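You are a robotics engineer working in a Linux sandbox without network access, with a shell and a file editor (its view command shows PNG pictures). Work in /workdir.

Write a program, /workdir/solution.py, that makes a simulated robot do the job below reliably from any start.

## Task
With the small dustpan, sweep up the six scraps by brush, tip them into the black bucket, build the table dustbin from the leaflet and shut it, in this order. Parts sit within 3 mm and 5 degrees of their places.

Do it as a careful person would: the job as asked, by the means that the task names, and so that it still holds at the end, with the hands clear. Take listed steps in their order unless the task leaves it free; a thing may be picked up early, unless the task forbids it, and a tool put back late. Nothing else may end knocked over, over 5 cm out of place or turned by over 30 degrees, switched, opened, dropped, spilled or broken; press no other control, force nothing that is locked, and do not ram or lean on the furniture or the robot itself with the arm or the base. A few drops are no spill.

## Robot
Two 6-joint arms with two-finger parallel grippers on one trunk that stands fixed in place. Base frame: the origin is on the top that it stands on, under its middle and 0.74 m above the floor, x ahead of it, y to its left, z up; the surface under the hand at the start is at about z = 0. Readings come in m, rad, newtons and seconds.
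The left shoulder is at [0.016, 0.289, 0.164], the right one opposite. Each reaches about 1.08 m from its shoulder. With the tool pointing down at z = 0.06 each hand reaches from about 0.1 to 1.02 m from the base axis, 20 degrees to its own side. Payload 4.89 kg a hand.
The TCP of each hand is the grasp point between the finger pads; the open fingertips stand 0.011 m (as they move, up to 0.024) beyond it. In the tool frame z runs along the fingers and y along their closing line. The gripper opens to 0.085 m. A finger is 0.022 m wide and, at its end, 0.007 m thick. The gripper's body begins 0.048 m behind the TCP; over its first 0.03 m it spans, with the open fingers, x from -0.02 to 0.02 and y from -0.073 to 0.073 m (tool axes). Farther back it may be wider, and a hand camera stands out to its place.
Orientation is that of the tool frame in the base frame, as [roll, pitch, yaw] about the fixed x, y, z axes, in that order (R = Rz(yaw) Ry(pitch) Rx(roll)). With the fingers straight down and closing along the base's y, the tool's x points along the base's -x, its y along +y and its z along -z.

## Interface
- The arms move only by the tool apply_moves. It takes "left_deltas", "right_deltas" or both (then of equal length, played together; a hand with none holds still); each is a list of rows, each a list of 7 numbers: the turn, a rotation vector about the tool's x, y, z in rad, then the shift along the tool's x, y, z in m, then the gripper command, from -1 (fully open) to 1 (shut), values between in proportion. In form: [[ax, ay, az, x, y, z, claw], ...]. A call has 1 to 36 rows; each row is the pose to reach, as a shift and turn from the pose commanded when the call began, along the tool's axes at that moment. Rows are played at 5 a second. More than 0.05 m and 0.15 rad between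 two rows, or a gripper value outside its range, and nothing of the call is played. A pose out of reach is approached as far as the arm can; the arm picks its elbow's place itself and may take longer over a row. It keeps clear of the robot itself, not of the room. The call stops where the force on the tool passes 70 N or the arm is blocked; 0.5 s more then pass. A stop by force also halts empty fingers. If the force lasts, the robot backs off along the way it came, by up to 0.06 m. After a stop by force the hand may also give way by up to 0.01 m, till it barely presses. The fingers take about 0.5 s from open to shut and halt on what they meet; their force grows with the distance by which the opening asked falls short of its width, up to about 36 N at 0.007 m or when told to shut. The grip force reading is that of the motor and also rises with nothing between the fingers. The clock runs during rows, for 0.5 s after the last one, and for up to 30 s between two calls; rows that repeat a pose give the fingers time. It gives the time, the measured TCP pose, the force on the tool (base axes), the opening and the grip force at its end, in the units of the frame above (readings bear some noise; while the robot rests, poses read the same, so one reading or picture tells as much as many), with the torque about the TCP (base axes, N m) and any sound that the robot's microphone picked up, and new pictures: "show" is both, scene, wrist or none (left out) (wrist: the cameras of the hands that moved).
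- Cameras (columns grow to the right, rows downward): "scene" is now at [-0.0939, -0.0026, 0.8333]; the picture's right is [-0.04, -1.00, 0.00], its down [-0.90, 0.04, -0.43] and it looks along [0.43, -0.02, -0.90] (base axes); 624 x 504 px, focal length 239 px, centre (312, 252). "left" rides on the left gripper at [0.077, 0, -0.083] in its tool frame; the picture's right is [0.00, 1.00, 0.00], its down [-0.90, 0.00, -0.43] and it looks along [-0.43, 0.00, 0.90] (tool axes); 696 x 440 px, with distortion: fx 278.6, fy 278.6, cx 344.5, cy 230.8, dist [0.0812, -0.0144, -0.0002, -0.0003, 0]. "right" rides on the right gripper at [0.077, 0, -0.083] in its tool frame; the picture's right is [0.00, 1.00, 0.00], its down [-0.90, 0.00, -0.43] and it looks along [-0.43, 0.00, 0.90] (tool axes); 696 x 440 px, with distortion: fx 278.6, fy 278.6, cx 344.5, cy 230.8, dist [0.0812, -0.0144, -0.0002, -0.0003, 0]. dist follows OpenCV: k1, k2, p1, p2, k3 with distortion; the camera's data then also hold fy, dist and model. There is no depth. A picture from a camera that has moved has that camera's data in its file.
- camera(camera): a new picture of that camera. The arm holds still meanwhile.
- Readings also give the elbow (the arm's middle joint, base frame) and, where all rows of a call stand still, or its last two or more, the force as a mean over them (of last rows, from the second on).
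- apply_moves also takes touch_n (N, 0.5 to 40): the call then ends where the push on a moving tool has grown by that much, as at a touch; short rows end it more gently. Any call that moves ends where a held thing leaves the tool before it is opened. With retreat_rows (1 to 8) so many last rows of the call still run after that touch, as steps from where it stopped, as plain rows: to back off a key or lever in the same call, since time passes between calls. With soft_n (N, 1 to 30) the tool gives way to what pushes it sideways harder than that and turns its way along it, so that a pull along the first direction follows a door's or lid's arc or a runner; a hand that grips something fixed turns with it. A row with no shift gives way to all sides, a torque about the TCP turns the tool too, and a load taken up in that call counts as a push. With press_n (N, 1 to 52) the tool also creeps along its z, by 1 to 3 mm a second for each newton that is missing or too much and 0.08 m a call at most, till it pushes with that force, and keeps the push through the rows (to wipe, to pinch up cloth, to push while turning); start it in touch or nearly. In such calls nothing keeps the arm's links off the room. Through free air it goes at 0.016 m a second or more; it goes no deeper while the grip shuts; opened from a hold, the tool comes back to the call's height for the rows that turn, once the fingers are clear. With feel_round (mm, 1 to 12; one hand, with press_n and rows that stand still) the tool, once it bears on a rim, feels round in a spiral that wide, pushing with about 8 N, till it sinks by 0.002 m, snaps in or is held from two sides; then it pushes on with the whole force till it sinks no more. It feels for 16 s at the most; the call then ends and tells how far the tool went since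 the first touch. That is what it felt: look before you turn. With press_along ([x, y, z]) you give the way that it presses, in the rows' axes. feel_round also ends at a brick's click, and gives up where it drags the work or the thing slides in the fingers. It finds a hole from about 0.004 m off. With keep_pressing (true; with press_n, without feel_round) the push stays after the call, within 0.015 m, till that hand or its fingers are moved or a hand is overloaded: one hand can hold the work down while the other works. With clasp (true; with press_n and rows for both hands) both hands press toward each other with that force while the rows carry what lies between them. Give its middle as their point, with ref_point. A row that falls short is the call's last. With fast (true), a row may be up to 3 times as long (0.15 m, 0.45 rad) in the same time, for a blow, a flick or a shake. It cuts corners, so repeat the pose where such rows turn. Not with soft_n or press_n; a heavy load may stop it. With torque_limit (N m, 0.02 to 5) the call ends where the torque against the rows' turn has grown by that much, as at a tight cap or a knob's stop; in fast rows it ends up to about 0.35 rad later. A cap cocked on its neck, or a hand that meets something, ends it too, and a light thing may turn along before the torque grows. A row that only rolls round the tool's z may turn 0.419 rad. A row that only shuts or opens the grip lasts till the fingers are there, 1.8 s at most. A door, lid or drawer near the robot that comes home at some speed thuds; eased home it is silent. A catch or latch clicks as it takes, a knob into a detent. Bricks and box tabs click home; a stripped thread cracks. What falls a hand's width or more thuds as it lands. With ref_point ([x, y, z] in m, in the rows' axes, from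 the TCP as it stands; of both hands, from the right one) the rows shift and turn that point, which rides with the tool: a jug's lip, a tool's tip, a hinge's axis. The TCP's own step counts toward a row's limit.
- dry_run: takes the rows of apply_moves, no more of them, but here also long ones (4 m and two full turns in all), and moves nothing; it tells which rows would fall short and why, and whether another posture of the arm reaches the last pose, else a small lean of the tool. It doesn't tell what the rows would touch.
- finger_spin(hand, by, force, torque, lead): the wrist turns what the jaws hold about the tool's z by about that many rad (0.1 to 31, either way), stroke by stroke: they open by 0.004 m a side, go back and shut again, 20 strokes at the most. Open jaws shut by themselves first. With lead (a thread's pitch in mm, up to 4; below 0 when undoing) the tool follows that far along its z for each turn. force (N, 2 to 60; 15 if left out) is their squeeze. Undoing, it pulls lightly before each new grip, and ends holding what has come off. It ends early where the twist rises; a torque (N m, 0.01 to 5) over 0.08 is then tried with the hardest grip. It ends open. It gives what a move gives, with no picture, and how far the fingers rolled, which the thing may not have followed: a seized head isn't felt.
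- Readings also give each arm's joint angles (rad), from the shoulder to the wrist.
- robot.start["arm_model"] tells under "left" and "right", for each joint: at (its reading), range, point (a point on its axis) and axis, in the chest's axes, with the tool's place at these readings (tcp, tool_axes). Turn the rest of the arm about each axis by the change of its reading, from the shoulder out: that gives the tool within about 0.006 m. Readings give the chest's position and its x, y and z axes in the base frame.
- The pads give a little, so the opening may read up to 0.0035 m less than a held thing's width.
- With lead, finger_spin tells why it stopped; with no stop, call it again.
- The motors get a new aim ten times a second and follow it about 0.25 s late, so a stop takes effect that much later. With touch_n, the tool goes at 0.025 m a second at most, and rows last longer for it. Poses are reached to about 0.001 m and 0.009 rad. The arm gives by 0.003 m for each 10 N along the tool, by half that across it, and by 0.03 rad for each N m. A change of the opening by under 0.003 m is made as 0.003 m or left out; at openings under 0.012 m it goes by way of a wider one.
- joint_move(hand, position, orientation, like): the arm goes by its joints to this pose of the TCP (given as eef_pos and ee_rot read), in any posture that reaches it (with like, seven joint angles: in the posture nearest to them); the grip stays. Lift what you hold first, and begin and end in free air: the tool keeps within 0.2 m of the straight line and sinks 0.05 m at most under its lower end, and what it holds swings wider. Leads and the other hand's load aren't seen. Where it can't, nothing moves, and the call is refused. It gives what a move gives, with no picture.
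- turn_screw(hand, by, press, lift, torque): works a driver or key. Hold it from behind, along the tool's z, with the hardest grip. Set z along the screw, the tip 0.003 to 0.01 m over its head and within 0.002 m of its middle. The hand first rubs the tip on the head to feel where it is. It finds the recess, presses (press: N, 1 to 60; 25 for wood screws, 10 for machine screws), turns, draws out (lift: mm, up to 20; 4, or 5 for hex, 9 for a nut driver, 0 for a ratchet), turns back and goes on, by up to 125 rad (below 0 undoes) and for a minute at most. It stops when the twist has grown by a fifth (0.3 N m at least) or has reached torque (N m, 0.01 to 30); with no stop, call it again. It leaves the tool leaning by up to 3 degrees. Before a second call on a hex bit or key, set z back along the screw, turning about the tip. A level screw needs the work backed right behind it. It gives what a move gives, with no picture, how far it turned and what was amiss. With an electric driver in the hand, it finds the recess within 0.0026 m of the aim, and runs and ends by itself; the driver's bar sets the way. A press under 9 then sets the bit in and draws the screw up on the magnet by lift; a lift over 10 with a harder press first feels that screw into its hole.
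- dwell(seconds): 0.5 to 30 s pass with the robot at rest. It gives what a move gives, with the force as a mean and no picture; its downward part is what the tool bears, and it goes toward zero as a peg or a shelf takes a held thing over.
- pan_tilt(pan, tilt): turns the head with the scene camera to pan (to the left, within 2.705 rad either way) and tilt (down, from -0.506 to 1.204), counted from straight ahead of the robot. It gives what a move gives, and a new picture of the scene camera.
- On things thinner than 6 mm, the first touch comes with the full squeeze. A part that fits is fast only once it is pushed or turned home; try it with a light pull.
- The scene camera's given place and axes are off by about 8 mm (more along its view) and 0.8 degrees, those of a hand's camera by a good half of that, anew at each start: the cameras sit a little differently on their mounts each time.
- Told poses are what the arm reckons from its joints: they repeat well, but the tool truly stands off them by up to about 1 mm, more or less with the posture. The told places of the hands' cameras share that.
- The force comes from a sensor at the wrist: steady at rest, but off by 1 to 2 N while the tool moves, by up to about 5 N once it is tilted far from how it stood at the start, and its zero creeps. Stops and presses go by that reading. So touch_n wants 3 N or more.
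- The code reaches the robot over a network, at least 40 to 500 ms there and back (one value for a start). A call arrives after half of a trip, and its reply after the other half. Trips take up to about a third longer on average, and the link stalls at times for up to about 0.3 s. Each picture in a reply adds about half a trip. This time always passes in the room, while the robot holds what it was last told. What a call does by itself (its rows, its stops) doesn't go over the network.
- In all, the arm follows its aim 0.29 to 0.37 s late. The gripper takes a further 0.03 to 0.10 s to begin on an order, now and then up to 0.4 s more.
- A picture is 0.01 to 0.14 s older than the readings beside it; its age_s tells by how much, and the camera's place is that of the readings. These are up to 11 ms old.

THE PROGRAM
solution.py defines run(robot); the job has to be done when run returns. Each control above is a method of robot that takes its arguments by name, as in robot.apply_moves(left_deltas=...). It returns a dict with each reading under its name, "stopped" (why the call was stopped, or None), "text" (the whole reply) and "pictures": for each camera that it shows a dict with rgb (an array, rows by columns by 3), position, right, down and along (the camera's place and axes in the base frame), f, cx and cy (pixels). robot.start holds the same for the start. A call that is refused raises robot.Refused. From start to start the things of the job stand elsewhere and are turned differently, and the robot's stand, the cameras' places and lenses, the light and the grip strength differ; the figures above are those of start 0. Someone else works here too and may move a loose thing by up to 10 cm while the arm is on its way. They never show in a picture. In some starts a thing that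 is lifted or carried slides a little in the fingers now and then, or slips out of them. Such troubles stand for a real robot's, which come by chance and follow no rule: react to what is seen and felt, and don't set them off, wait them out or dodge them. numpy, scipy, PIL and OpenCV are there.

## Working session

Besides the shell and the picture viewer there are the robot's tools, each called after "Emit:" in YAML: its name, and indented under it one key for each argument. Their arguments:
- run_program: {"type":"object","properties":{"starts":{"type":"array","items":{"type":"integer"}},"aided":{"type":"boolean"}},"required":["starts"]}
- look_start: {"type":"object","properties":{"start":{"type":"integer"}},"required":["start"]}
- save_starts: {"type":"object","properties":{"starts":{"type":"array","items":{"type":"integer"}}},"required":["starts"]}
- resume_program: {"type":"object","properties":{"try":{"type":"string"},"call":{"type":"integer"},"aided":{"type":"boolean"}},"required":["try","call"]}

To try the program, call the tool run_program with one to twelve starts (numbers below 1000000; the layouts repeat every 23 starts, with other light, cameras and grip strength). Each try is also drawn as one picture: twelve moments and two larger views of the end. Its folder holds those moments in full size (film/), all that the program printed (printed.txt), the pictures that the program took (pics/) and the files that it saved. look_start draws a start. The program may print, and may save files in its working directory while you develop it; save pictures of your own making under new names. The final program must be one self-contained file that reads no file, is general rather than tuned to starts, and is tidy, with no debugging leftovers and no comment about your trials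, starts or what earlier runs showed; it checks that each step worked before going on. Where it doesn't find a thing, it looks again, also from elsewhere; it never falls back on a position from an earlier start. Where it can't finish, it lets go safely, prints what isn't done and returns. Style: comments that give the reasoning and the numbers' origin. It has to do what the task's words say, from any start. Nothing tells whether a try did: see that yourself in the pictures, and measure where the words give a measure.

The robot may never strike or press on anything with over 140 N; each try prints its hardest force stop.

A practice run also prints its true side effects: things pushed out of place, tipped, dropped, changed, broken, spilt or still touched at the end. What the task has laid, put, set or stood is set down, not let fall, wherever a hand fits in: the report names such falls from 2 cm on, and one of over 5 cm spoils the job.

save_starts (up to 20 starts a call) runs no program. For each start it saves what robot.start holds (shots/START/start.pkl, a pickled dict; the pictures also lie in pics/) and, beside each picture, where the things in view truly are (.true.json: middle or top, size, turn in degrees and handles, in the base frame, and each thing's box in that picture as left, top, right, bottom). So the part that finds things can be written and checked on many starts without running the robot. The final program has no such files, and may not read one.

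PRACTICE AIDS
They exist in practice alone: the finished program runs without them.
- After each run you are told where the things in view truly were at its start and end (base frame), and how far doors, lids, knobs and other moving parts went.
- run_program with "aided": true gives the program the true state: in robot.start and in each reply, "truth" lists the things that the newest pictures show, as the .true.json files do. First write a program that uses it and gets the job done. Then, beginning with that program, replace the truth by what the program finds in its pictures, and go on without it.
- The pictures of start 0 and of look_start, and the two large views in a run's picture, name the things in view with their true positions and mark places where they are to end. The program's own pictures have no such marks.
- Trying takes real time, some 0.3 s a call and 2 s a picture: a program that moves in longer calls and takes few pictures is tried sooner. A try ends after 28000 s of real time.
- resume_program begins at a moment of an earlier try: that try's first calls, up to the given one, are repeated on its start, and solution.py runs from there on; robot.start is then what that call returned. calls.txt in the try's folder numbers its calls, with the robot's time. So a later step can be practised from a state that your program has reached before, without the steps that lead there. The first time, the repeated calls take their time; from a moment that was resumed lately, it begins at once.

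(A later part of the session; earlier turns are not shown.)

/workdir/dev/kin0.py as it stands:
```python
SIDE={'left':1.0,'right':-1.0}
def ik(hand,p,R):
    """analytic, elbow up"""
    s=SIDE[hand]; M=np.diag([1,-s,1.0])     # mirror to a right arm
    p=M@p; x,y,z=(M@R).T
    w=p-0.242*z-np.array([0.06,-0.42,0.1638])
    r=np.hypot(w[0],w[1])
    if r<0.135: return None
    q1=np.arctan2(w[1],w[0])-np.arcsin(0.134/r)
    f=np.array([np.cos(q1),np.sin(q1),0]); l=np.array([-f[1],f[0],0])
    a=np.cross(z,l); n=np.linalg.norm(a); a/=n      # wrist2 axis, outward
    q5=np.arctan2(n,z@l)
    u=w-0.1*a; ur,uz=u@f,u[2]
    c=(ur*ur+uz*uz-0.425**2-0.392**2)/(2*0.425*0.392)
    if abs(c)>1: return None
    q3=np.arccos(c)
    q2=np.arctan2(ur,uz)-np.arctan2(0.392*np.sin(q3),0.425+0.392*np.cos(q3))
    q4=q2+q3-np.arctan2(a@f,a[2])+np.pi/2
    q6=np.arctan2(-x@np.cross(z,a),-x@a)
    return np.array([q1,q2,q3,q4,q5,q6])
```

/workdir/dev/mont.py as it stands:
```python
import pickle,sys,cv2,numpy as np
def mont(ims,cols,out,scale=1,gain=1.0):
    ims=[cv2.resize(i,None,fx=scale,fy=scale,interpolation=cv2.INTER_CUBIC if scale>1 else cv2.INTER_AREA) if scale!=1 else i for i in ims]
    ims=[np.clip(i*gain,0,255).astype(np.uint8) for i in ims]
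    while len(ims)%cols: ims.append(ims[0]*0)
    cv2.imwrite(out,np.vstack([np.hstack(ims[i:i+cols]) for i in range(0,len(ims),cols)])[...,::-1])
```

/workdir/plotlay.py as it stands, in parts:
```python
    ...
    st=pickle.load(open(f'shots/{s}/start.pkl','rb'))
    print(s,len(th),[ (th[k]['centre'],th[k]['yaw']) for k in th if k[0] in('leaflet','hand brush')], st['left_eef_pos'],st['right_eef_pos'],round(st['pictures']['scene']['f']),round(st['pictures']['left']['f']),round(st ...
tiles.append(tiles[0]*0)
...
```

```bash
cd /workdir; cat > dev/cam0.py <<'E'
import numpy as np,cv2
def proj(pic,X):
    d=X-pic['position']; z=d@pic['along']; x=d@pic['right']/z; y=d@pic['down']/z
    if 'dist' in pic:
        k1,k2,p1,p2,k3=pic['dist']; r2=np.minimum(x*x+y*y,3); g=1+k1*r2+k2*r2*r2
        x,y=x*g+2*p1*x*y+p2*(r2+2*x*x),y*g+p1*(r2+2*y*y)+2*p2*x*y
    u=np.where(z>0.01,pic['f']*x+pic['cx'],-1e4); return u,pic.get('fy',pic['f'])*y+pic['cy']
def ortho(pic,x0,x1,y0,y1,res,z=0):
    xs=np.arange(x1,x0,-res); ys=np.arange(y1,y0,-res)
    X=np.stack(np.broadcast_arrays(xs[:,None],ys[None,:],z),-1)
    u,v=proj(pic,X); return cv2.remap(pic['rgb'],u.astype('f4'),v.astype('f4'),cv2.INTER_CUBIC)
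E
python3 - <<'E'
import sys; sys.path.insert(0,'/workdir/dev')
from mont import *; from cam0 import *
ims=[]
for s in (0,2,4,5,7,22):
    st=pickle.load(open(f'/workdir/shots/{s}/start.pkl','rb'))
    im=ortho(st['pictures']['scene'],-0.3,1.0,-1.0,1.0,0.003)
    im=np.clip(im*1.5,0,255).astype('u1')
    for x in np.arange(-.2,1,.2): cv2.line(im,(0,int((1-x)/.003)),(666,int((1-x)/.003)),(255,255,0),1); cv2.putText(im,'%.1f'%x,(0,int((1-x)/.003)),0,.4,(255,0,0))
    for y in np.arange(-.8,1,.2): cv2.line(im,(int((1-y)/.003),0),(int((1-y)/.003),440),(255,255,0),1); cv2.putText(im,'%.1f'%y,(int((1-y)/.003),12),0,.4,(255,0,0))
    ims.append(im)
mont(ims,3,'/workdir/pics/t.png')
E
```

```text
(no output)
```

View /workdir/pics/t.png

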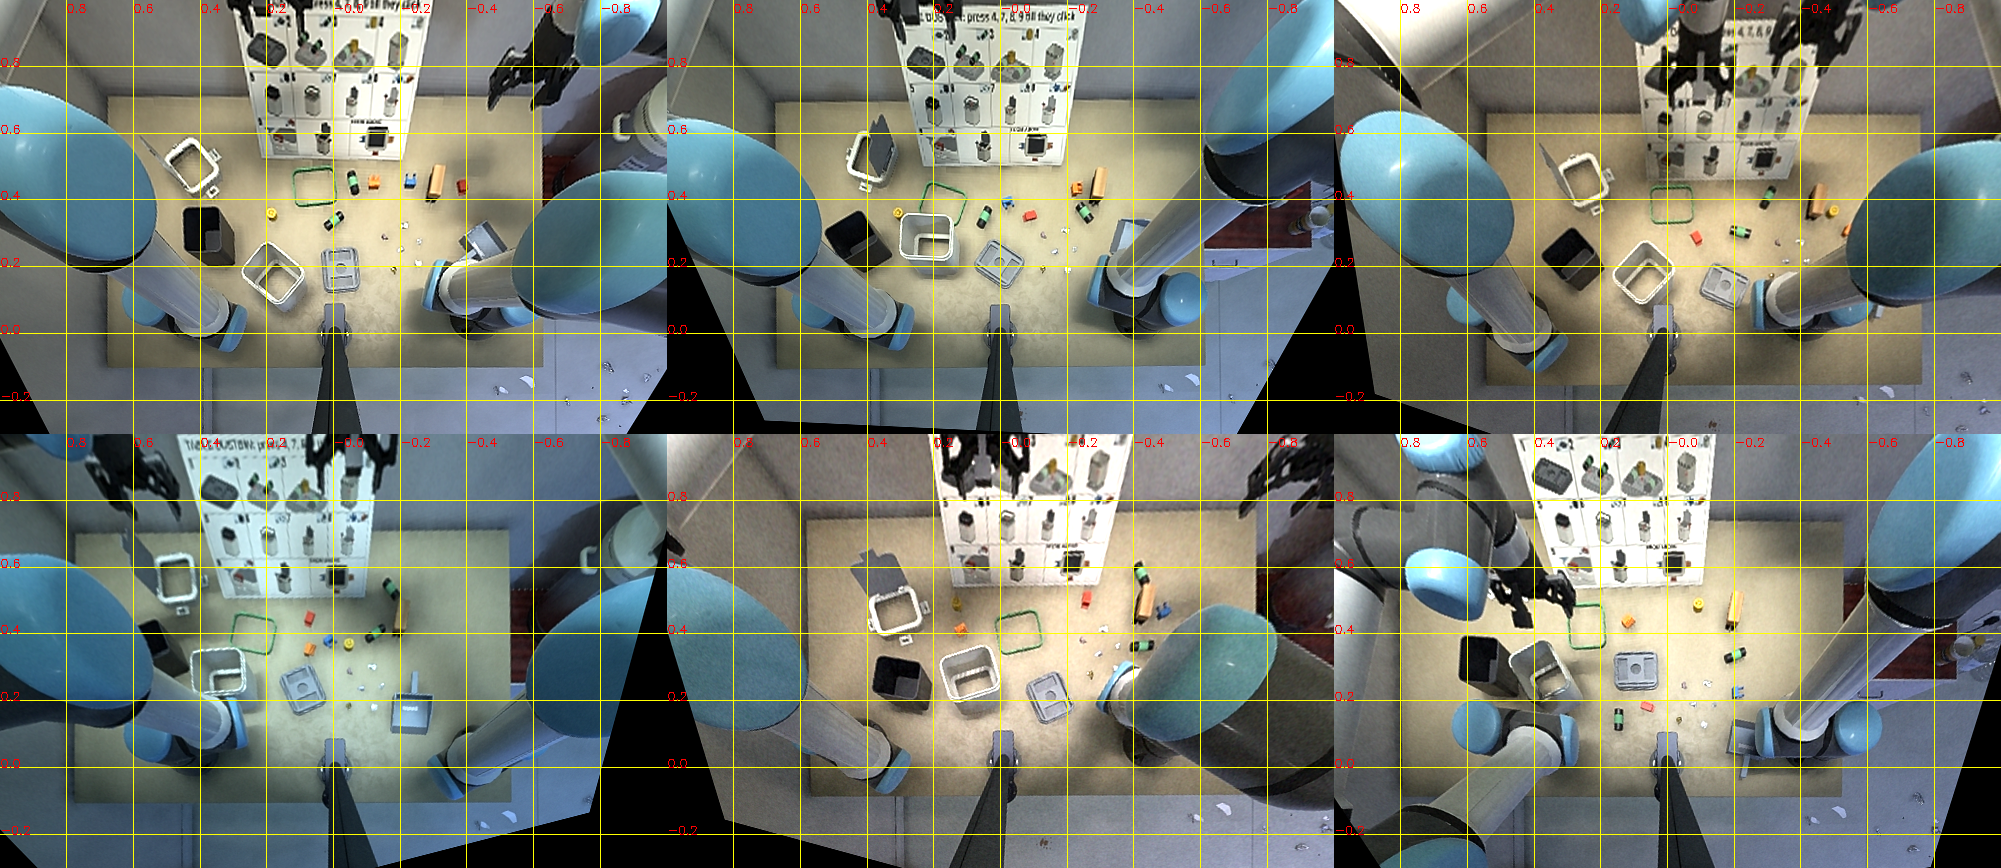

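```bash
cd /workdir; cat > dev/fitself.py <<'E'
import pickle,re,glob,collections,numpy as np
exec(open('/workdir/dev/kin0.py').read())
D=pickle.load(open('/workdir/runs/007_start2/dry.pkl','rb'))
def segd(a,b,c,d):
    t=np.linspace(0,1,25)[:,None]; P=a+(b-a)*t; e=d-c
    s=np.clip((P-c)@e/max(e@e,1e-12),0,1)[:,None]
    return np.linalg.norm(P-c-s*e,axis=1).min()
def caps(p,R):
    q=ik('right',p,R)
    if q is None: return None
    f=np.array([np.cos(q[0]),np.sin(q[0]),0]); l=np.array([-f[1],f[0],0]); Z=np.array([0,0,1.]); B=np.array([.06,-.42,0]); S=B+.1638*Z
    E=S+.425*(np.sin(q[1])*f+np.cos(q[1])*Z); W=E+.392*(np.sin(q[1]+q[2])*f+np.cos(q[1]+q[2])*Z)
    x,y,z=R.T; w=p-.242*z
    prox={'base':(B,B+.183*Z),'sh':(S+.038*l,S+.158*l),'up':(S+.138*l,E+.138*l),'fore':(E+.007*l,W+.007*l)}
    dist={'w1':(W-.013*l,W+.127*l),'w2':(W+.134*l,w),'w3':(w-.02*z,w+.1*z),'body':(w+.1*z,p-.075*z),'kn':(p-.04*z-.055*y,p-.04*z+.055*y),'tip':(p-.046*y,p+.046*y),'cam':(p+.077*x-.09*z,p+.077*x-.09*z)}
    return prox,dist
S=[]
for m,P,t in D:
    g=re.search(r'\(row (\d+): ([^;]*); short by ([\d.]+) m and ([\d.]+)',t)
    if not g or int(g.group(1))<=3 or 'body' not in g.group(2): continue
    k=int(g.group(1))-1; p,R=P[k]; d=P[k-1][0]-p; d/=np.linalg.norm(d)
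    S.append((m,p+d*float(g.group(3)),R,float(g.group(4))))
pickle.dump(S,open('/workdir/dev/bound.pkl','wb'))
if __name__=='__main__':
  rad={'base':.06,'sh':.06,'up':.05,'fore':.038,'w1':.04,'w2':.04,'w3':.04,'body':.04,'kn':.02,'tip':.012,'cam':.025}
  res=collections.defaultdict(list)
  for m,p,R,e in S:
    if m: continue
    c=caps(p,R)
    if c is None: continue
    dd={(a,b):segd(*c[0][a],*c[1][b])-rad[a]-rad[b] for a in c[0] for b in c[1] if not(a=='fore' and b in('w1','w2','w3'))}
    k=min(dd,key=dd.get); res[k].append(dd[k])
  for k,v in sorted(res.items()): print(k,len(v),np.round(np.percentile(v,[0,10,50,90,100])*1000))
  print('mast')
  rows=[]
  for m,p,R,e in S:
    if m:
        c=caps(p,R)
        dd={b:segd(np.array([0,0,0.]),np.array([0,0,.8]),*c[1][b])-rad[b] for b in c[1]}
        k=min(dd,key=dd.get); rows.append((k,round(np.arctan2(p[1],p[0]),1),round(p[2],2),round(dd[k]*1000)))
  print(sorted(rows,key=lambda r:r[2])[::3])
E
python3 dev/fitself.py
```

```text
('base', 'cam') 1 [10. 10. 10. 10. 10.]
('base', 'kn') 6 [22. 22. 30. 38. 40.]
('base', 'tip') 16 [16. 20. 32. 41. 47.]
('base', 'w1') 260 [37. 38. 40. 42. 50.]
('fore', 'cam') 8 [21. 21. 37. 76. 78.]
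('sh', 'body') 4 [40. 40. 43. 43. 43.]
('sh', 'cam') 66 [ -1.   8.  24.  33. 124.]
('sh', 'kn') 66 [10. 18. 29. 36. 42.]
('sh', 'tip') 90 [ 11.  19.  27.  81. 100.]
('up', 'tip') 8 [ 27.  62.  98. 105. 108.]
('up', 'w2') 5 [46. 46. 49. 50. 50.]
('up', 'w3') 1 [35. 35. 35. 35. 35.]
mast
[('w2', np.float64(0.7), np.float64(0.01), -11), ('cam', np.float64(0.7), np.float64(0.01), 32), ('w2', np.float64(0.9), np.float64(0.01), 8), ('cam', np.float64(-0.1), np.float64(0.01), 20), ('body', np.float64(0.2), np.float64(0.02), 38), ('w2', np.float64(0.1), np.float64(0.02), 35), ('w2', np.float64(0.7), np.float64(0.02), -20), ('kn', np.float64(0.1), np.float64(0.02), 40), ('cam', np.float64(-0.6), np.float64(0.02), 14), ('kn', np.float64(-0.1), np.float64(0.02), 39), ('cam', np.float64(-0.6), np.float64(0.03), 42), ('cam', np.float64(0.3), np.float64(0.03), 12), ('w2', np.float64(0.1), np.float64(0.03), 43), ('w2', np.float64(0.4), np.float64(0.03), 11), ('cam', np.float64(-0.1), np.float64(0.03), 19), ('tip', np.float64(-0.9), np.float64(0.03), 49), ('cam', np.float64(-0.3), np.float64(0.03), 28), ('w2', np.float64(0.7), np.float64(0.04), 21), ('w2', np.float64(0.0), np.float64(0.04), -7), ('cam', np.float64(0.2), np.float64(0.04), 9), ('cam', np.float64(0.0), np.float64(0.04), 35), ('kn', np.float64(0.5), np.float64(0.04), 37), ('body', np.float64(-0.7), np.float64(0.04), 34), ('cam', np.float64(-0.3), np.float64(0.04), 15), ('w3', np.float64(-0.1), np.float64(0.04), 26), ('kn', np.float64(-0.4), np.float64(0.05), 41), ('kn', np.float64(-0.6), np.float64(0.05), 42), ('kn', np.float64(0.8), np.float64(0.05), 31), ('kn', np.float64(0.6), np.float64(0.05), 33), ('tip', np.float64(0.3), np.float64(0.05), 40), ('w2', np.float64(0.5), np.float64(0.05), 34), ('cam', np.float64(0.4), np.float64(0.05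), 46), ('cam', np.float64(0.4), np.float64(0.05), 39), ('cam', np.float64(-0.4), np.float64(0.05), 14), ('cam', np.float64(-0.3), np.float64(0.05), 30), ('w2', np.float64(0.5), np.float64(0.06), 23), ('body', np.float64(-0.5), np.float64(0.06), 14), ('tip', np.float64(-0.9), np.float64(0.06), 59), ('w2', np.float64(0.1), np.float64(0.06), -12), ('kn', np.float64(-0.4), np.float64(0.07), 30), ('w2', np.float64(0.2), np.float64(0.07), 6), ('w2', np.float64(0.4), np.float64(0.08), 14), ('tip', np.float64(0.3), np.float64(0.09), 1), ('w2', np.float64(0.6), np.float64(0.1), -17), ('body', np.float64(-0.6), np.float64(0.11), 6), ('w2', np.float64(-1.2), np.float64(0.12), -25), ('cam', np.float64(-0.2), np.float64(0.13), -9), ('kn', np.float64(-0.4), np.float64(0.14), 9), ('w3', np.float64(-0.3), np.float64(0.16), -16), ('kn', np.float64(-0.7), np.float64(0.16), -2), ('kn', np.float64(-0.5), np.float64(0.16), -1), ('body', np.float64(-0.8), np.float64(0.19), -10), ('kn', np.float64(-0.2), np.float64(0.2), 10), ('tip', np.float64(-1.1), np.float64(0.21), -1), ('kn', np.float64(-1.2), np.float64(0.23), -12), ('body', np.float64(0.7), np.float64(0.26), -32), ('w3', np.float64(-1.1), np.float64(0.27), -13), ('w3', np.float64(-0.1), np.float64(0.28), -11), ('w3', np.float64(-0.7), np.float64(0.33), -5), ('tip', np.float64(0.8), np.float64(0.34), 0), ('w3', np.float64(-0.7), np.float64(0.34), 4)]
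```

```bash
cd /workdir; cat > dev/fitself2.py <<'E'
import pickle,numpy as np,collections
from scipy.optimize import least_squares
exec(open('/workdir/dev/kin0.py').read())
S=pickle.load(open('/workdir/dev/bound.pkl','rb'))
Z=np.array([0,0,1.]); B=np.array([.06,-.42,0])
rows=[]
for m,p,R,e in S:
    q=ik('right',p,R)
    if q is None: continue
    w=p-.242*R[:,2]
    rows.append((m,p,R,q,w,e))
A=[r for r in rows if not r[0]]
rw=np.array([np.hypot(*(r[4]-B)[:2]) for r in A]); q3=np.array([r[3][2] for r in A]); q2=np.array([r[3][1] for r in A])
print(np.histogram(rw,bins=np.arange(.13,.34,.01))[0]); print(np.histogram(q3,bins=np.arange(2.0,2.9,.04))[0]);print(np.histogram(q2,bins=np.arange(-1.2,0.4,.1))[0])
import cv2
im=np.full((700,1400,3),255,'u1')
for r,a in zip(A,rw):
    tilt=np.arccos(-r[2][2,2])
    cv2.circle(im,(int(a*2000),int(700-r[4][2]*1100)),3,(0,0,255) if tilt<.01 else (255,0,0),-1)
    if tilt<.01: cv2.circle(im,(int(1050+r[3][5]*110),int(700-np.hypot(*(r[1]-B)[:2])*2400)),3,(0,int(min(255,r[1][2]*900)),255-int(min(255,r[1][2]*900))),-1)
for v in np.arange(.1,.35,.05): cv2.putText(im,'%.2f'%v,(int(v*2000),690),0,.5,(0,0,0)); cv2.putText(im,'%.2f'%v,(690,int(700-v*2400)),0,.5,(0,0,0))
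for v in np.arange(.1,.65,.1): cv2.putText(im,'%.2f'%v,(0,int(700-v*1100)),0,.5,(0,0,0))
cv2.imwrite('/workdir/pics/t.png',im)
E
python3 dev/fitself2.py
```

```text
[ 6 19 17 18 17 17 23 14 25 51 45 84 99 47 31  2  4  5  4  2]
[  1   5   7   4   9   7  12  13  12  13   9   7  13  11  18  16  16  26
  37 295   0   0]
[31 40 41 19 15 51 48 72 66 67 27 19 10  6  4]/workdir/dev/fitself2.py:18: RuntimeWarning: invalid value encountered in arccos
  tilt=np.arccos(-r[2][2,2])
```

View /workdir/pics/t.png

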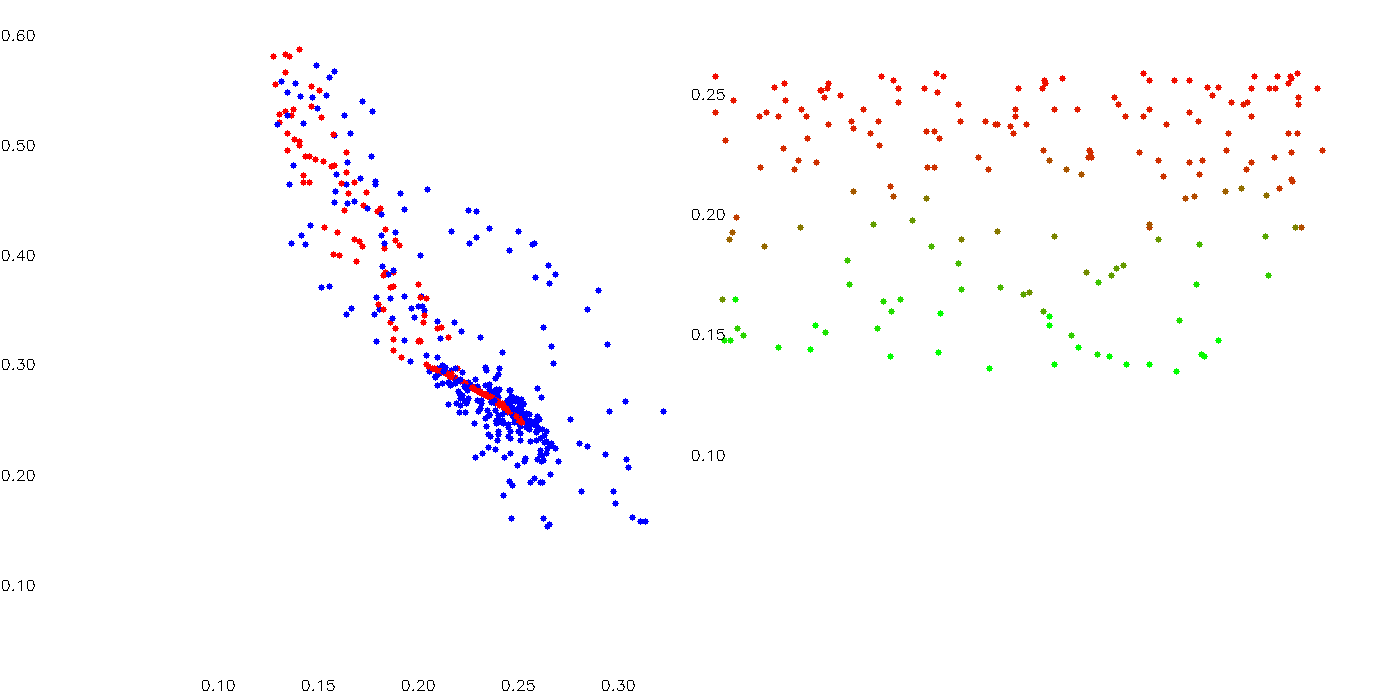

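```bash
cd /workdir; cat > dev/fitself3.py <<'E'
import sys; sys.path.insert(0,'/workdir/dev')
from fitself import *
from scipy.optimize import least_squares
rad={'base':.06,'sh':.06,'up':.05,'fore':.038,'w1':.04,'w2':.04,'w3':.04,'body':.04,'kn':.02,'tip':.012,'cam':.025}
np.set_printoptions(precision=2,suppress=True)
for m,p,R,e in S:
    if m: continue
    c=caps(p,R)
    if c is None: continue
    dd={(a,b):segd(*c[0][a],*c[1][b])-rad[a]-rad[b] for a in c[0] for b in c[1] if not(a=='fore' and b in('w1','w2','w3'))}
    k=min(dd,key=dd.get)
    if dd[k]>.046: print(k,round(dd[k]*1000),p,ik('right',p,R),e,round(dd[('fore','cam')]*1000),round(dd[('fore','kn')]*1000),round(dd[('fore','body')]*1000))
import cv2
im=np.full((600,1500,3),255,'u1')
for m,p,R,e in S:
    if m and R[2,2]<-.97:
        col=(0,int(min(255,p[2]*900)),255-int(min(255,p[2]*900)))
        cv2.circle(im,(int(400-p[1]*1500),int(400-p[0]*1500)),4,col,-1)
        cv2.circle(im,(int(1000+np.hypot(p[0],p[1])*1500),int(590-p[2]*1500)),4,col,-1)
cv2.circle(im,(400,400),int(.05*1500),(0,0,0)); cv2.line(im,(1000,0),(1000,600),(0,0,0))
cv2.imwrite('/workdir/pics/t.png',im)
E
python3 dev/fitself3.py
```

```text
('sh', 'tip') 100 [ 0.21 -0.37  0.31] [-0.68 -1.03  2.15  1.12  1.57 -0.01] 0.0 131 179 112
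('sh', 'tip') 81 [ 0.27 -0.37  0.3 ] [-0.9  -0.92  2.15  1.07  1.31  1.24] 0.0 216 198 128
('up', 'tip') 104 [ 0.19 -0.35  0.34] [-0.68 -1.07  2.06  0.99  1.57 -1.02] 0.0 108 194 112
('base', 'w1') 49 [ 0.37 -0.18  0.04] [0.26 0.23 2.78 3.59 1.49 1.86] 0.0 222 201 117
('up', 'tip') 96 [ 0.17 -0.33  0.34] [-0.67 -1.12  2.04  0.92  1.57  1.15] 0.0 192 160 112
('base', 'w1') 49 [ 0.39 -0.21  0.02] [-0.11  0.17  2.78  3.25  1.1   1.87] 0.0 244 236 141
('up', 'w2') 48 [ 0.35 -0.21  0.02] [ 0.5   0.39  2.78  3.71  1.95 -1.22] 0.0 73 155 86
('sh', 'tip') 96 [ 0.22 -0.38  0.32] [-0.67 -1.    2.11  1.12  1.57 -1.5 ] 0.0 123 182 112
('up', 'tip') 100 [ 0.23 -0.3   0.34] [-0.69 -0.95  2.04  0.9   1.28  0.92] 0.0 202 190 131
('up', 'w2') 50 [ 0.4  -0.19  0.02] [0.06 0.33 2.78 3.63 1.27 2.55] 0.0 237 225 131
('sh', 'cam') 124 [ 0.34 -0.36  0.3 ] [-0.66 -1.06  2.36  1.68  1.23 -0.77] 0.0 148 232 133
('sh', 'tip') 54 [ 0.17 -0.34  0.28] [-0.66 -1.19  2.21  1.02  1.57  0.04] 0.0 130 177 112
('sh', 'tip') 67 [ 0.22 -0.38  0.27] [-0.67 -1.05  2.26  1.21  1.57 -2.86] 0.0 191 173 112
('sh', 'tip') 69 [ 0.2  -0.36  0.29] [-0.67 -0.98  2.17  1.04  1.57 -2.56] 0.0 176 166 112
('sh', 'tip') 57 [ 0.18 -0.35  0.29] [-0.67 -1.15  2.19  1.04  1.57 -1.45] 0.0 121 180 112
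('up', 'tip') 77 [ 0.18 -0.34  0.32] [-0.66 -1.08  2.11  0.96  1.56 -1.58] 0.0 127 173 113
('sh', 'tip') 89 [ 0.18 -0.34  0.32] [-0.67 -1.13  2.11  0.97  1.57  0.04] 0.0 127 176 112
('sh', 'tip') 84 [ 0.21 -0.36  0.31] [-0.66 -1.09  2.17  1.12  1.55 -0.46] 0.0 116 193 113
('sh', 'tip') 55 [ 0.19 -0.35  0.29] [-0.69 -1.14  2.2   1.07  1.57 -2.18] 0.0 156 167 112
('sh', 'tip') 66 [ 0.26 -0.37  0.23] [-0.67 -1.06  2.4   1.4   1.44 -0.36] 0.0 135 202 121
('up', 'w2') 49 [ 0.38 -0.16  0.04] [0.23 0.29 2.78 3.68 1.39 2.35] 0.0 231 217 124
('sh', 'tip') 49 [ 0.19 -0.35  0.28] [-0.69 -1.22  2.24  1.09  1.55  0.43] 0.0 157 173 114
('sh', 'tip') 68 [ 0.19 -0.37  0.3 ] [-0.67 -1.05  2.17  1.05  1.63 -0.51] 0.0 104 188 108
('base', 'w1') 47 [ 0.36 -0.29  0.02] [ 0.18  0.09  2.78  3.22  1.8  -1.53] 0.0 100 161 96
('sh', 'tip') 83 [ 0.17 -0.33  0.32] [-0.66 -1.15  2.12  0.96  1.57 -0.55] 0.0 106 194 112
('base', 'w1') 49 [ 0.43 -0.28  0.05] [-0.05  0.2   2.78  3.55  1.48  2.42] 0.0 225 208 118
('sh', 'tip') 52 [ 0.23 -0.37  0.27] [-0.67 -1.    2.24  1.19  1.54 -1.53] 0.0 127 187 114
('sh', 'tip') 61 [ 0.23 -0.35  0.28] [-0.68 -1.12  2.25  1.21  1.45 -2.57] 0.0 186 184 120
('sh', 'tip') 95 [ 0.18 -0.34  0.33] [-0.65 -1.1   2.09  0.99  1.57  0.54] 0.0 158 165 112
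('sh', 'tip') 92 [ 0.27 -0.37  0.31] [-0.69 -1.18  2.3   1.46  1.41  0.81] 0.0 192 189 123
('base', 'w1') 49 [ 0.42 -0.3   0.02] [-0.23  0.17  2.78  3.32  1.3   1.99] 0.0 235 223 129
('base', 'w1') 49 [ 0.44 -0.29  0.05] [-0.07  0.2   2.78  3.58  1.48  0.67] 0.0 179 180 118
('sh', 'tip') 55 [ 0.17 -0.34  0.29] [-0.67 -1.18  2.2   1.02  1.57  0.69] 0.0 169 165 112
('sh', 'tip') 77 [ 0.22 -0.37  0.31] [-0.67 -1.07  2.18  1.19  1.55 -1.52] 0.0 126 187 114
('sh', 'tip') 86 [ 0.21 -0.36  0.32] [-0.67 -1.05  2.14  1.09  1.57 -2.13] 0.0 153 168 112
('sh', 'tip') 62 [ 0.21 -0.37  0.29] [-0.67 -1.06  2.22  1.16  1.57 -0.99] 0.0 111 200 112
('up', 'tip') 100 [ 0.18 -0.35  0.34] [-0.67 -1.08  2.05  0.97  1.57  1.4 ] 0.0 205 168 112
('up', 'tip') 90 [ 0.18 -0.34  0.34] [-0.68 -0.98  2.03  0.85  1.55  1.13] 0.0 191 157 113
('up', 'w2') 49 [ 0.46 -0.32  0.01] [-0.39  0.42  2.78  3.66  1.08  1.15] 0.0 224 223 141
('sh', 'tip') 54 [ 0.17 -0.34  0.29] [-0.66 -1.18  2.2   1.02  1.57  0.9 ] 0.0 181 164 112
('base', 'w1') 50 [ 0.31 -0.21  0.04] [0.64 0.22 2.78 3.41 2.08 1.51] 0.0 166 124 76
('sh', 'tip') 46 [ 0.18 -0.38  0.26] [-0.69 -0.95  2.24  1.04  1.69 -2.66] 0.0 172 155 104
('fore', 'cam') 75 [ 0.15 -0.39  0.32] [-0.74 -0.91  2.08  0.85  1.81 -0.85] 0.0 75 166 96
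('up', 'tip') 108 [ 0.2  -0.36  0.35] [-0.67 -1.03  2.04  1.01  1.57  1.53] 0.0 209 174 112
('sh', 'tip') 67 [ 0.19 -0.35  0.29] [-0.67 -1.12  2.19  1.07  1.57  0.26] 0.0 144 173 112
('fore', 'cam') 78 [ 0.15 -0.4   0.32] [-0.67 -1.    2.12  0.97  1.82 -0.64] 0.0 78 172 95
('base', 'tip') 47 [ 0.17 -0.35  0.01] [-0.08  0.08  2.56  1.78  1.81  1.89] 0.0 200 169 96
('sh', 'tip') 84 [ 0.21 -0.37  0.3 ] [-0.67 -1.07  2.19  1.12  1.57 -0.01] 0.0 131 179 112
('base', 'w1') 49 [ 0.36 -0.19  0.03] [ 0.23  0.2   2.78  3.46  1.47 -2.63] 0.0 188 182 119
('sh', 'tip') 79 [ 0.18 -0.37  0.31] [-0.69 -1.12  2.15  1.05  1.65 -2.24] 0.0 152 157 107
```

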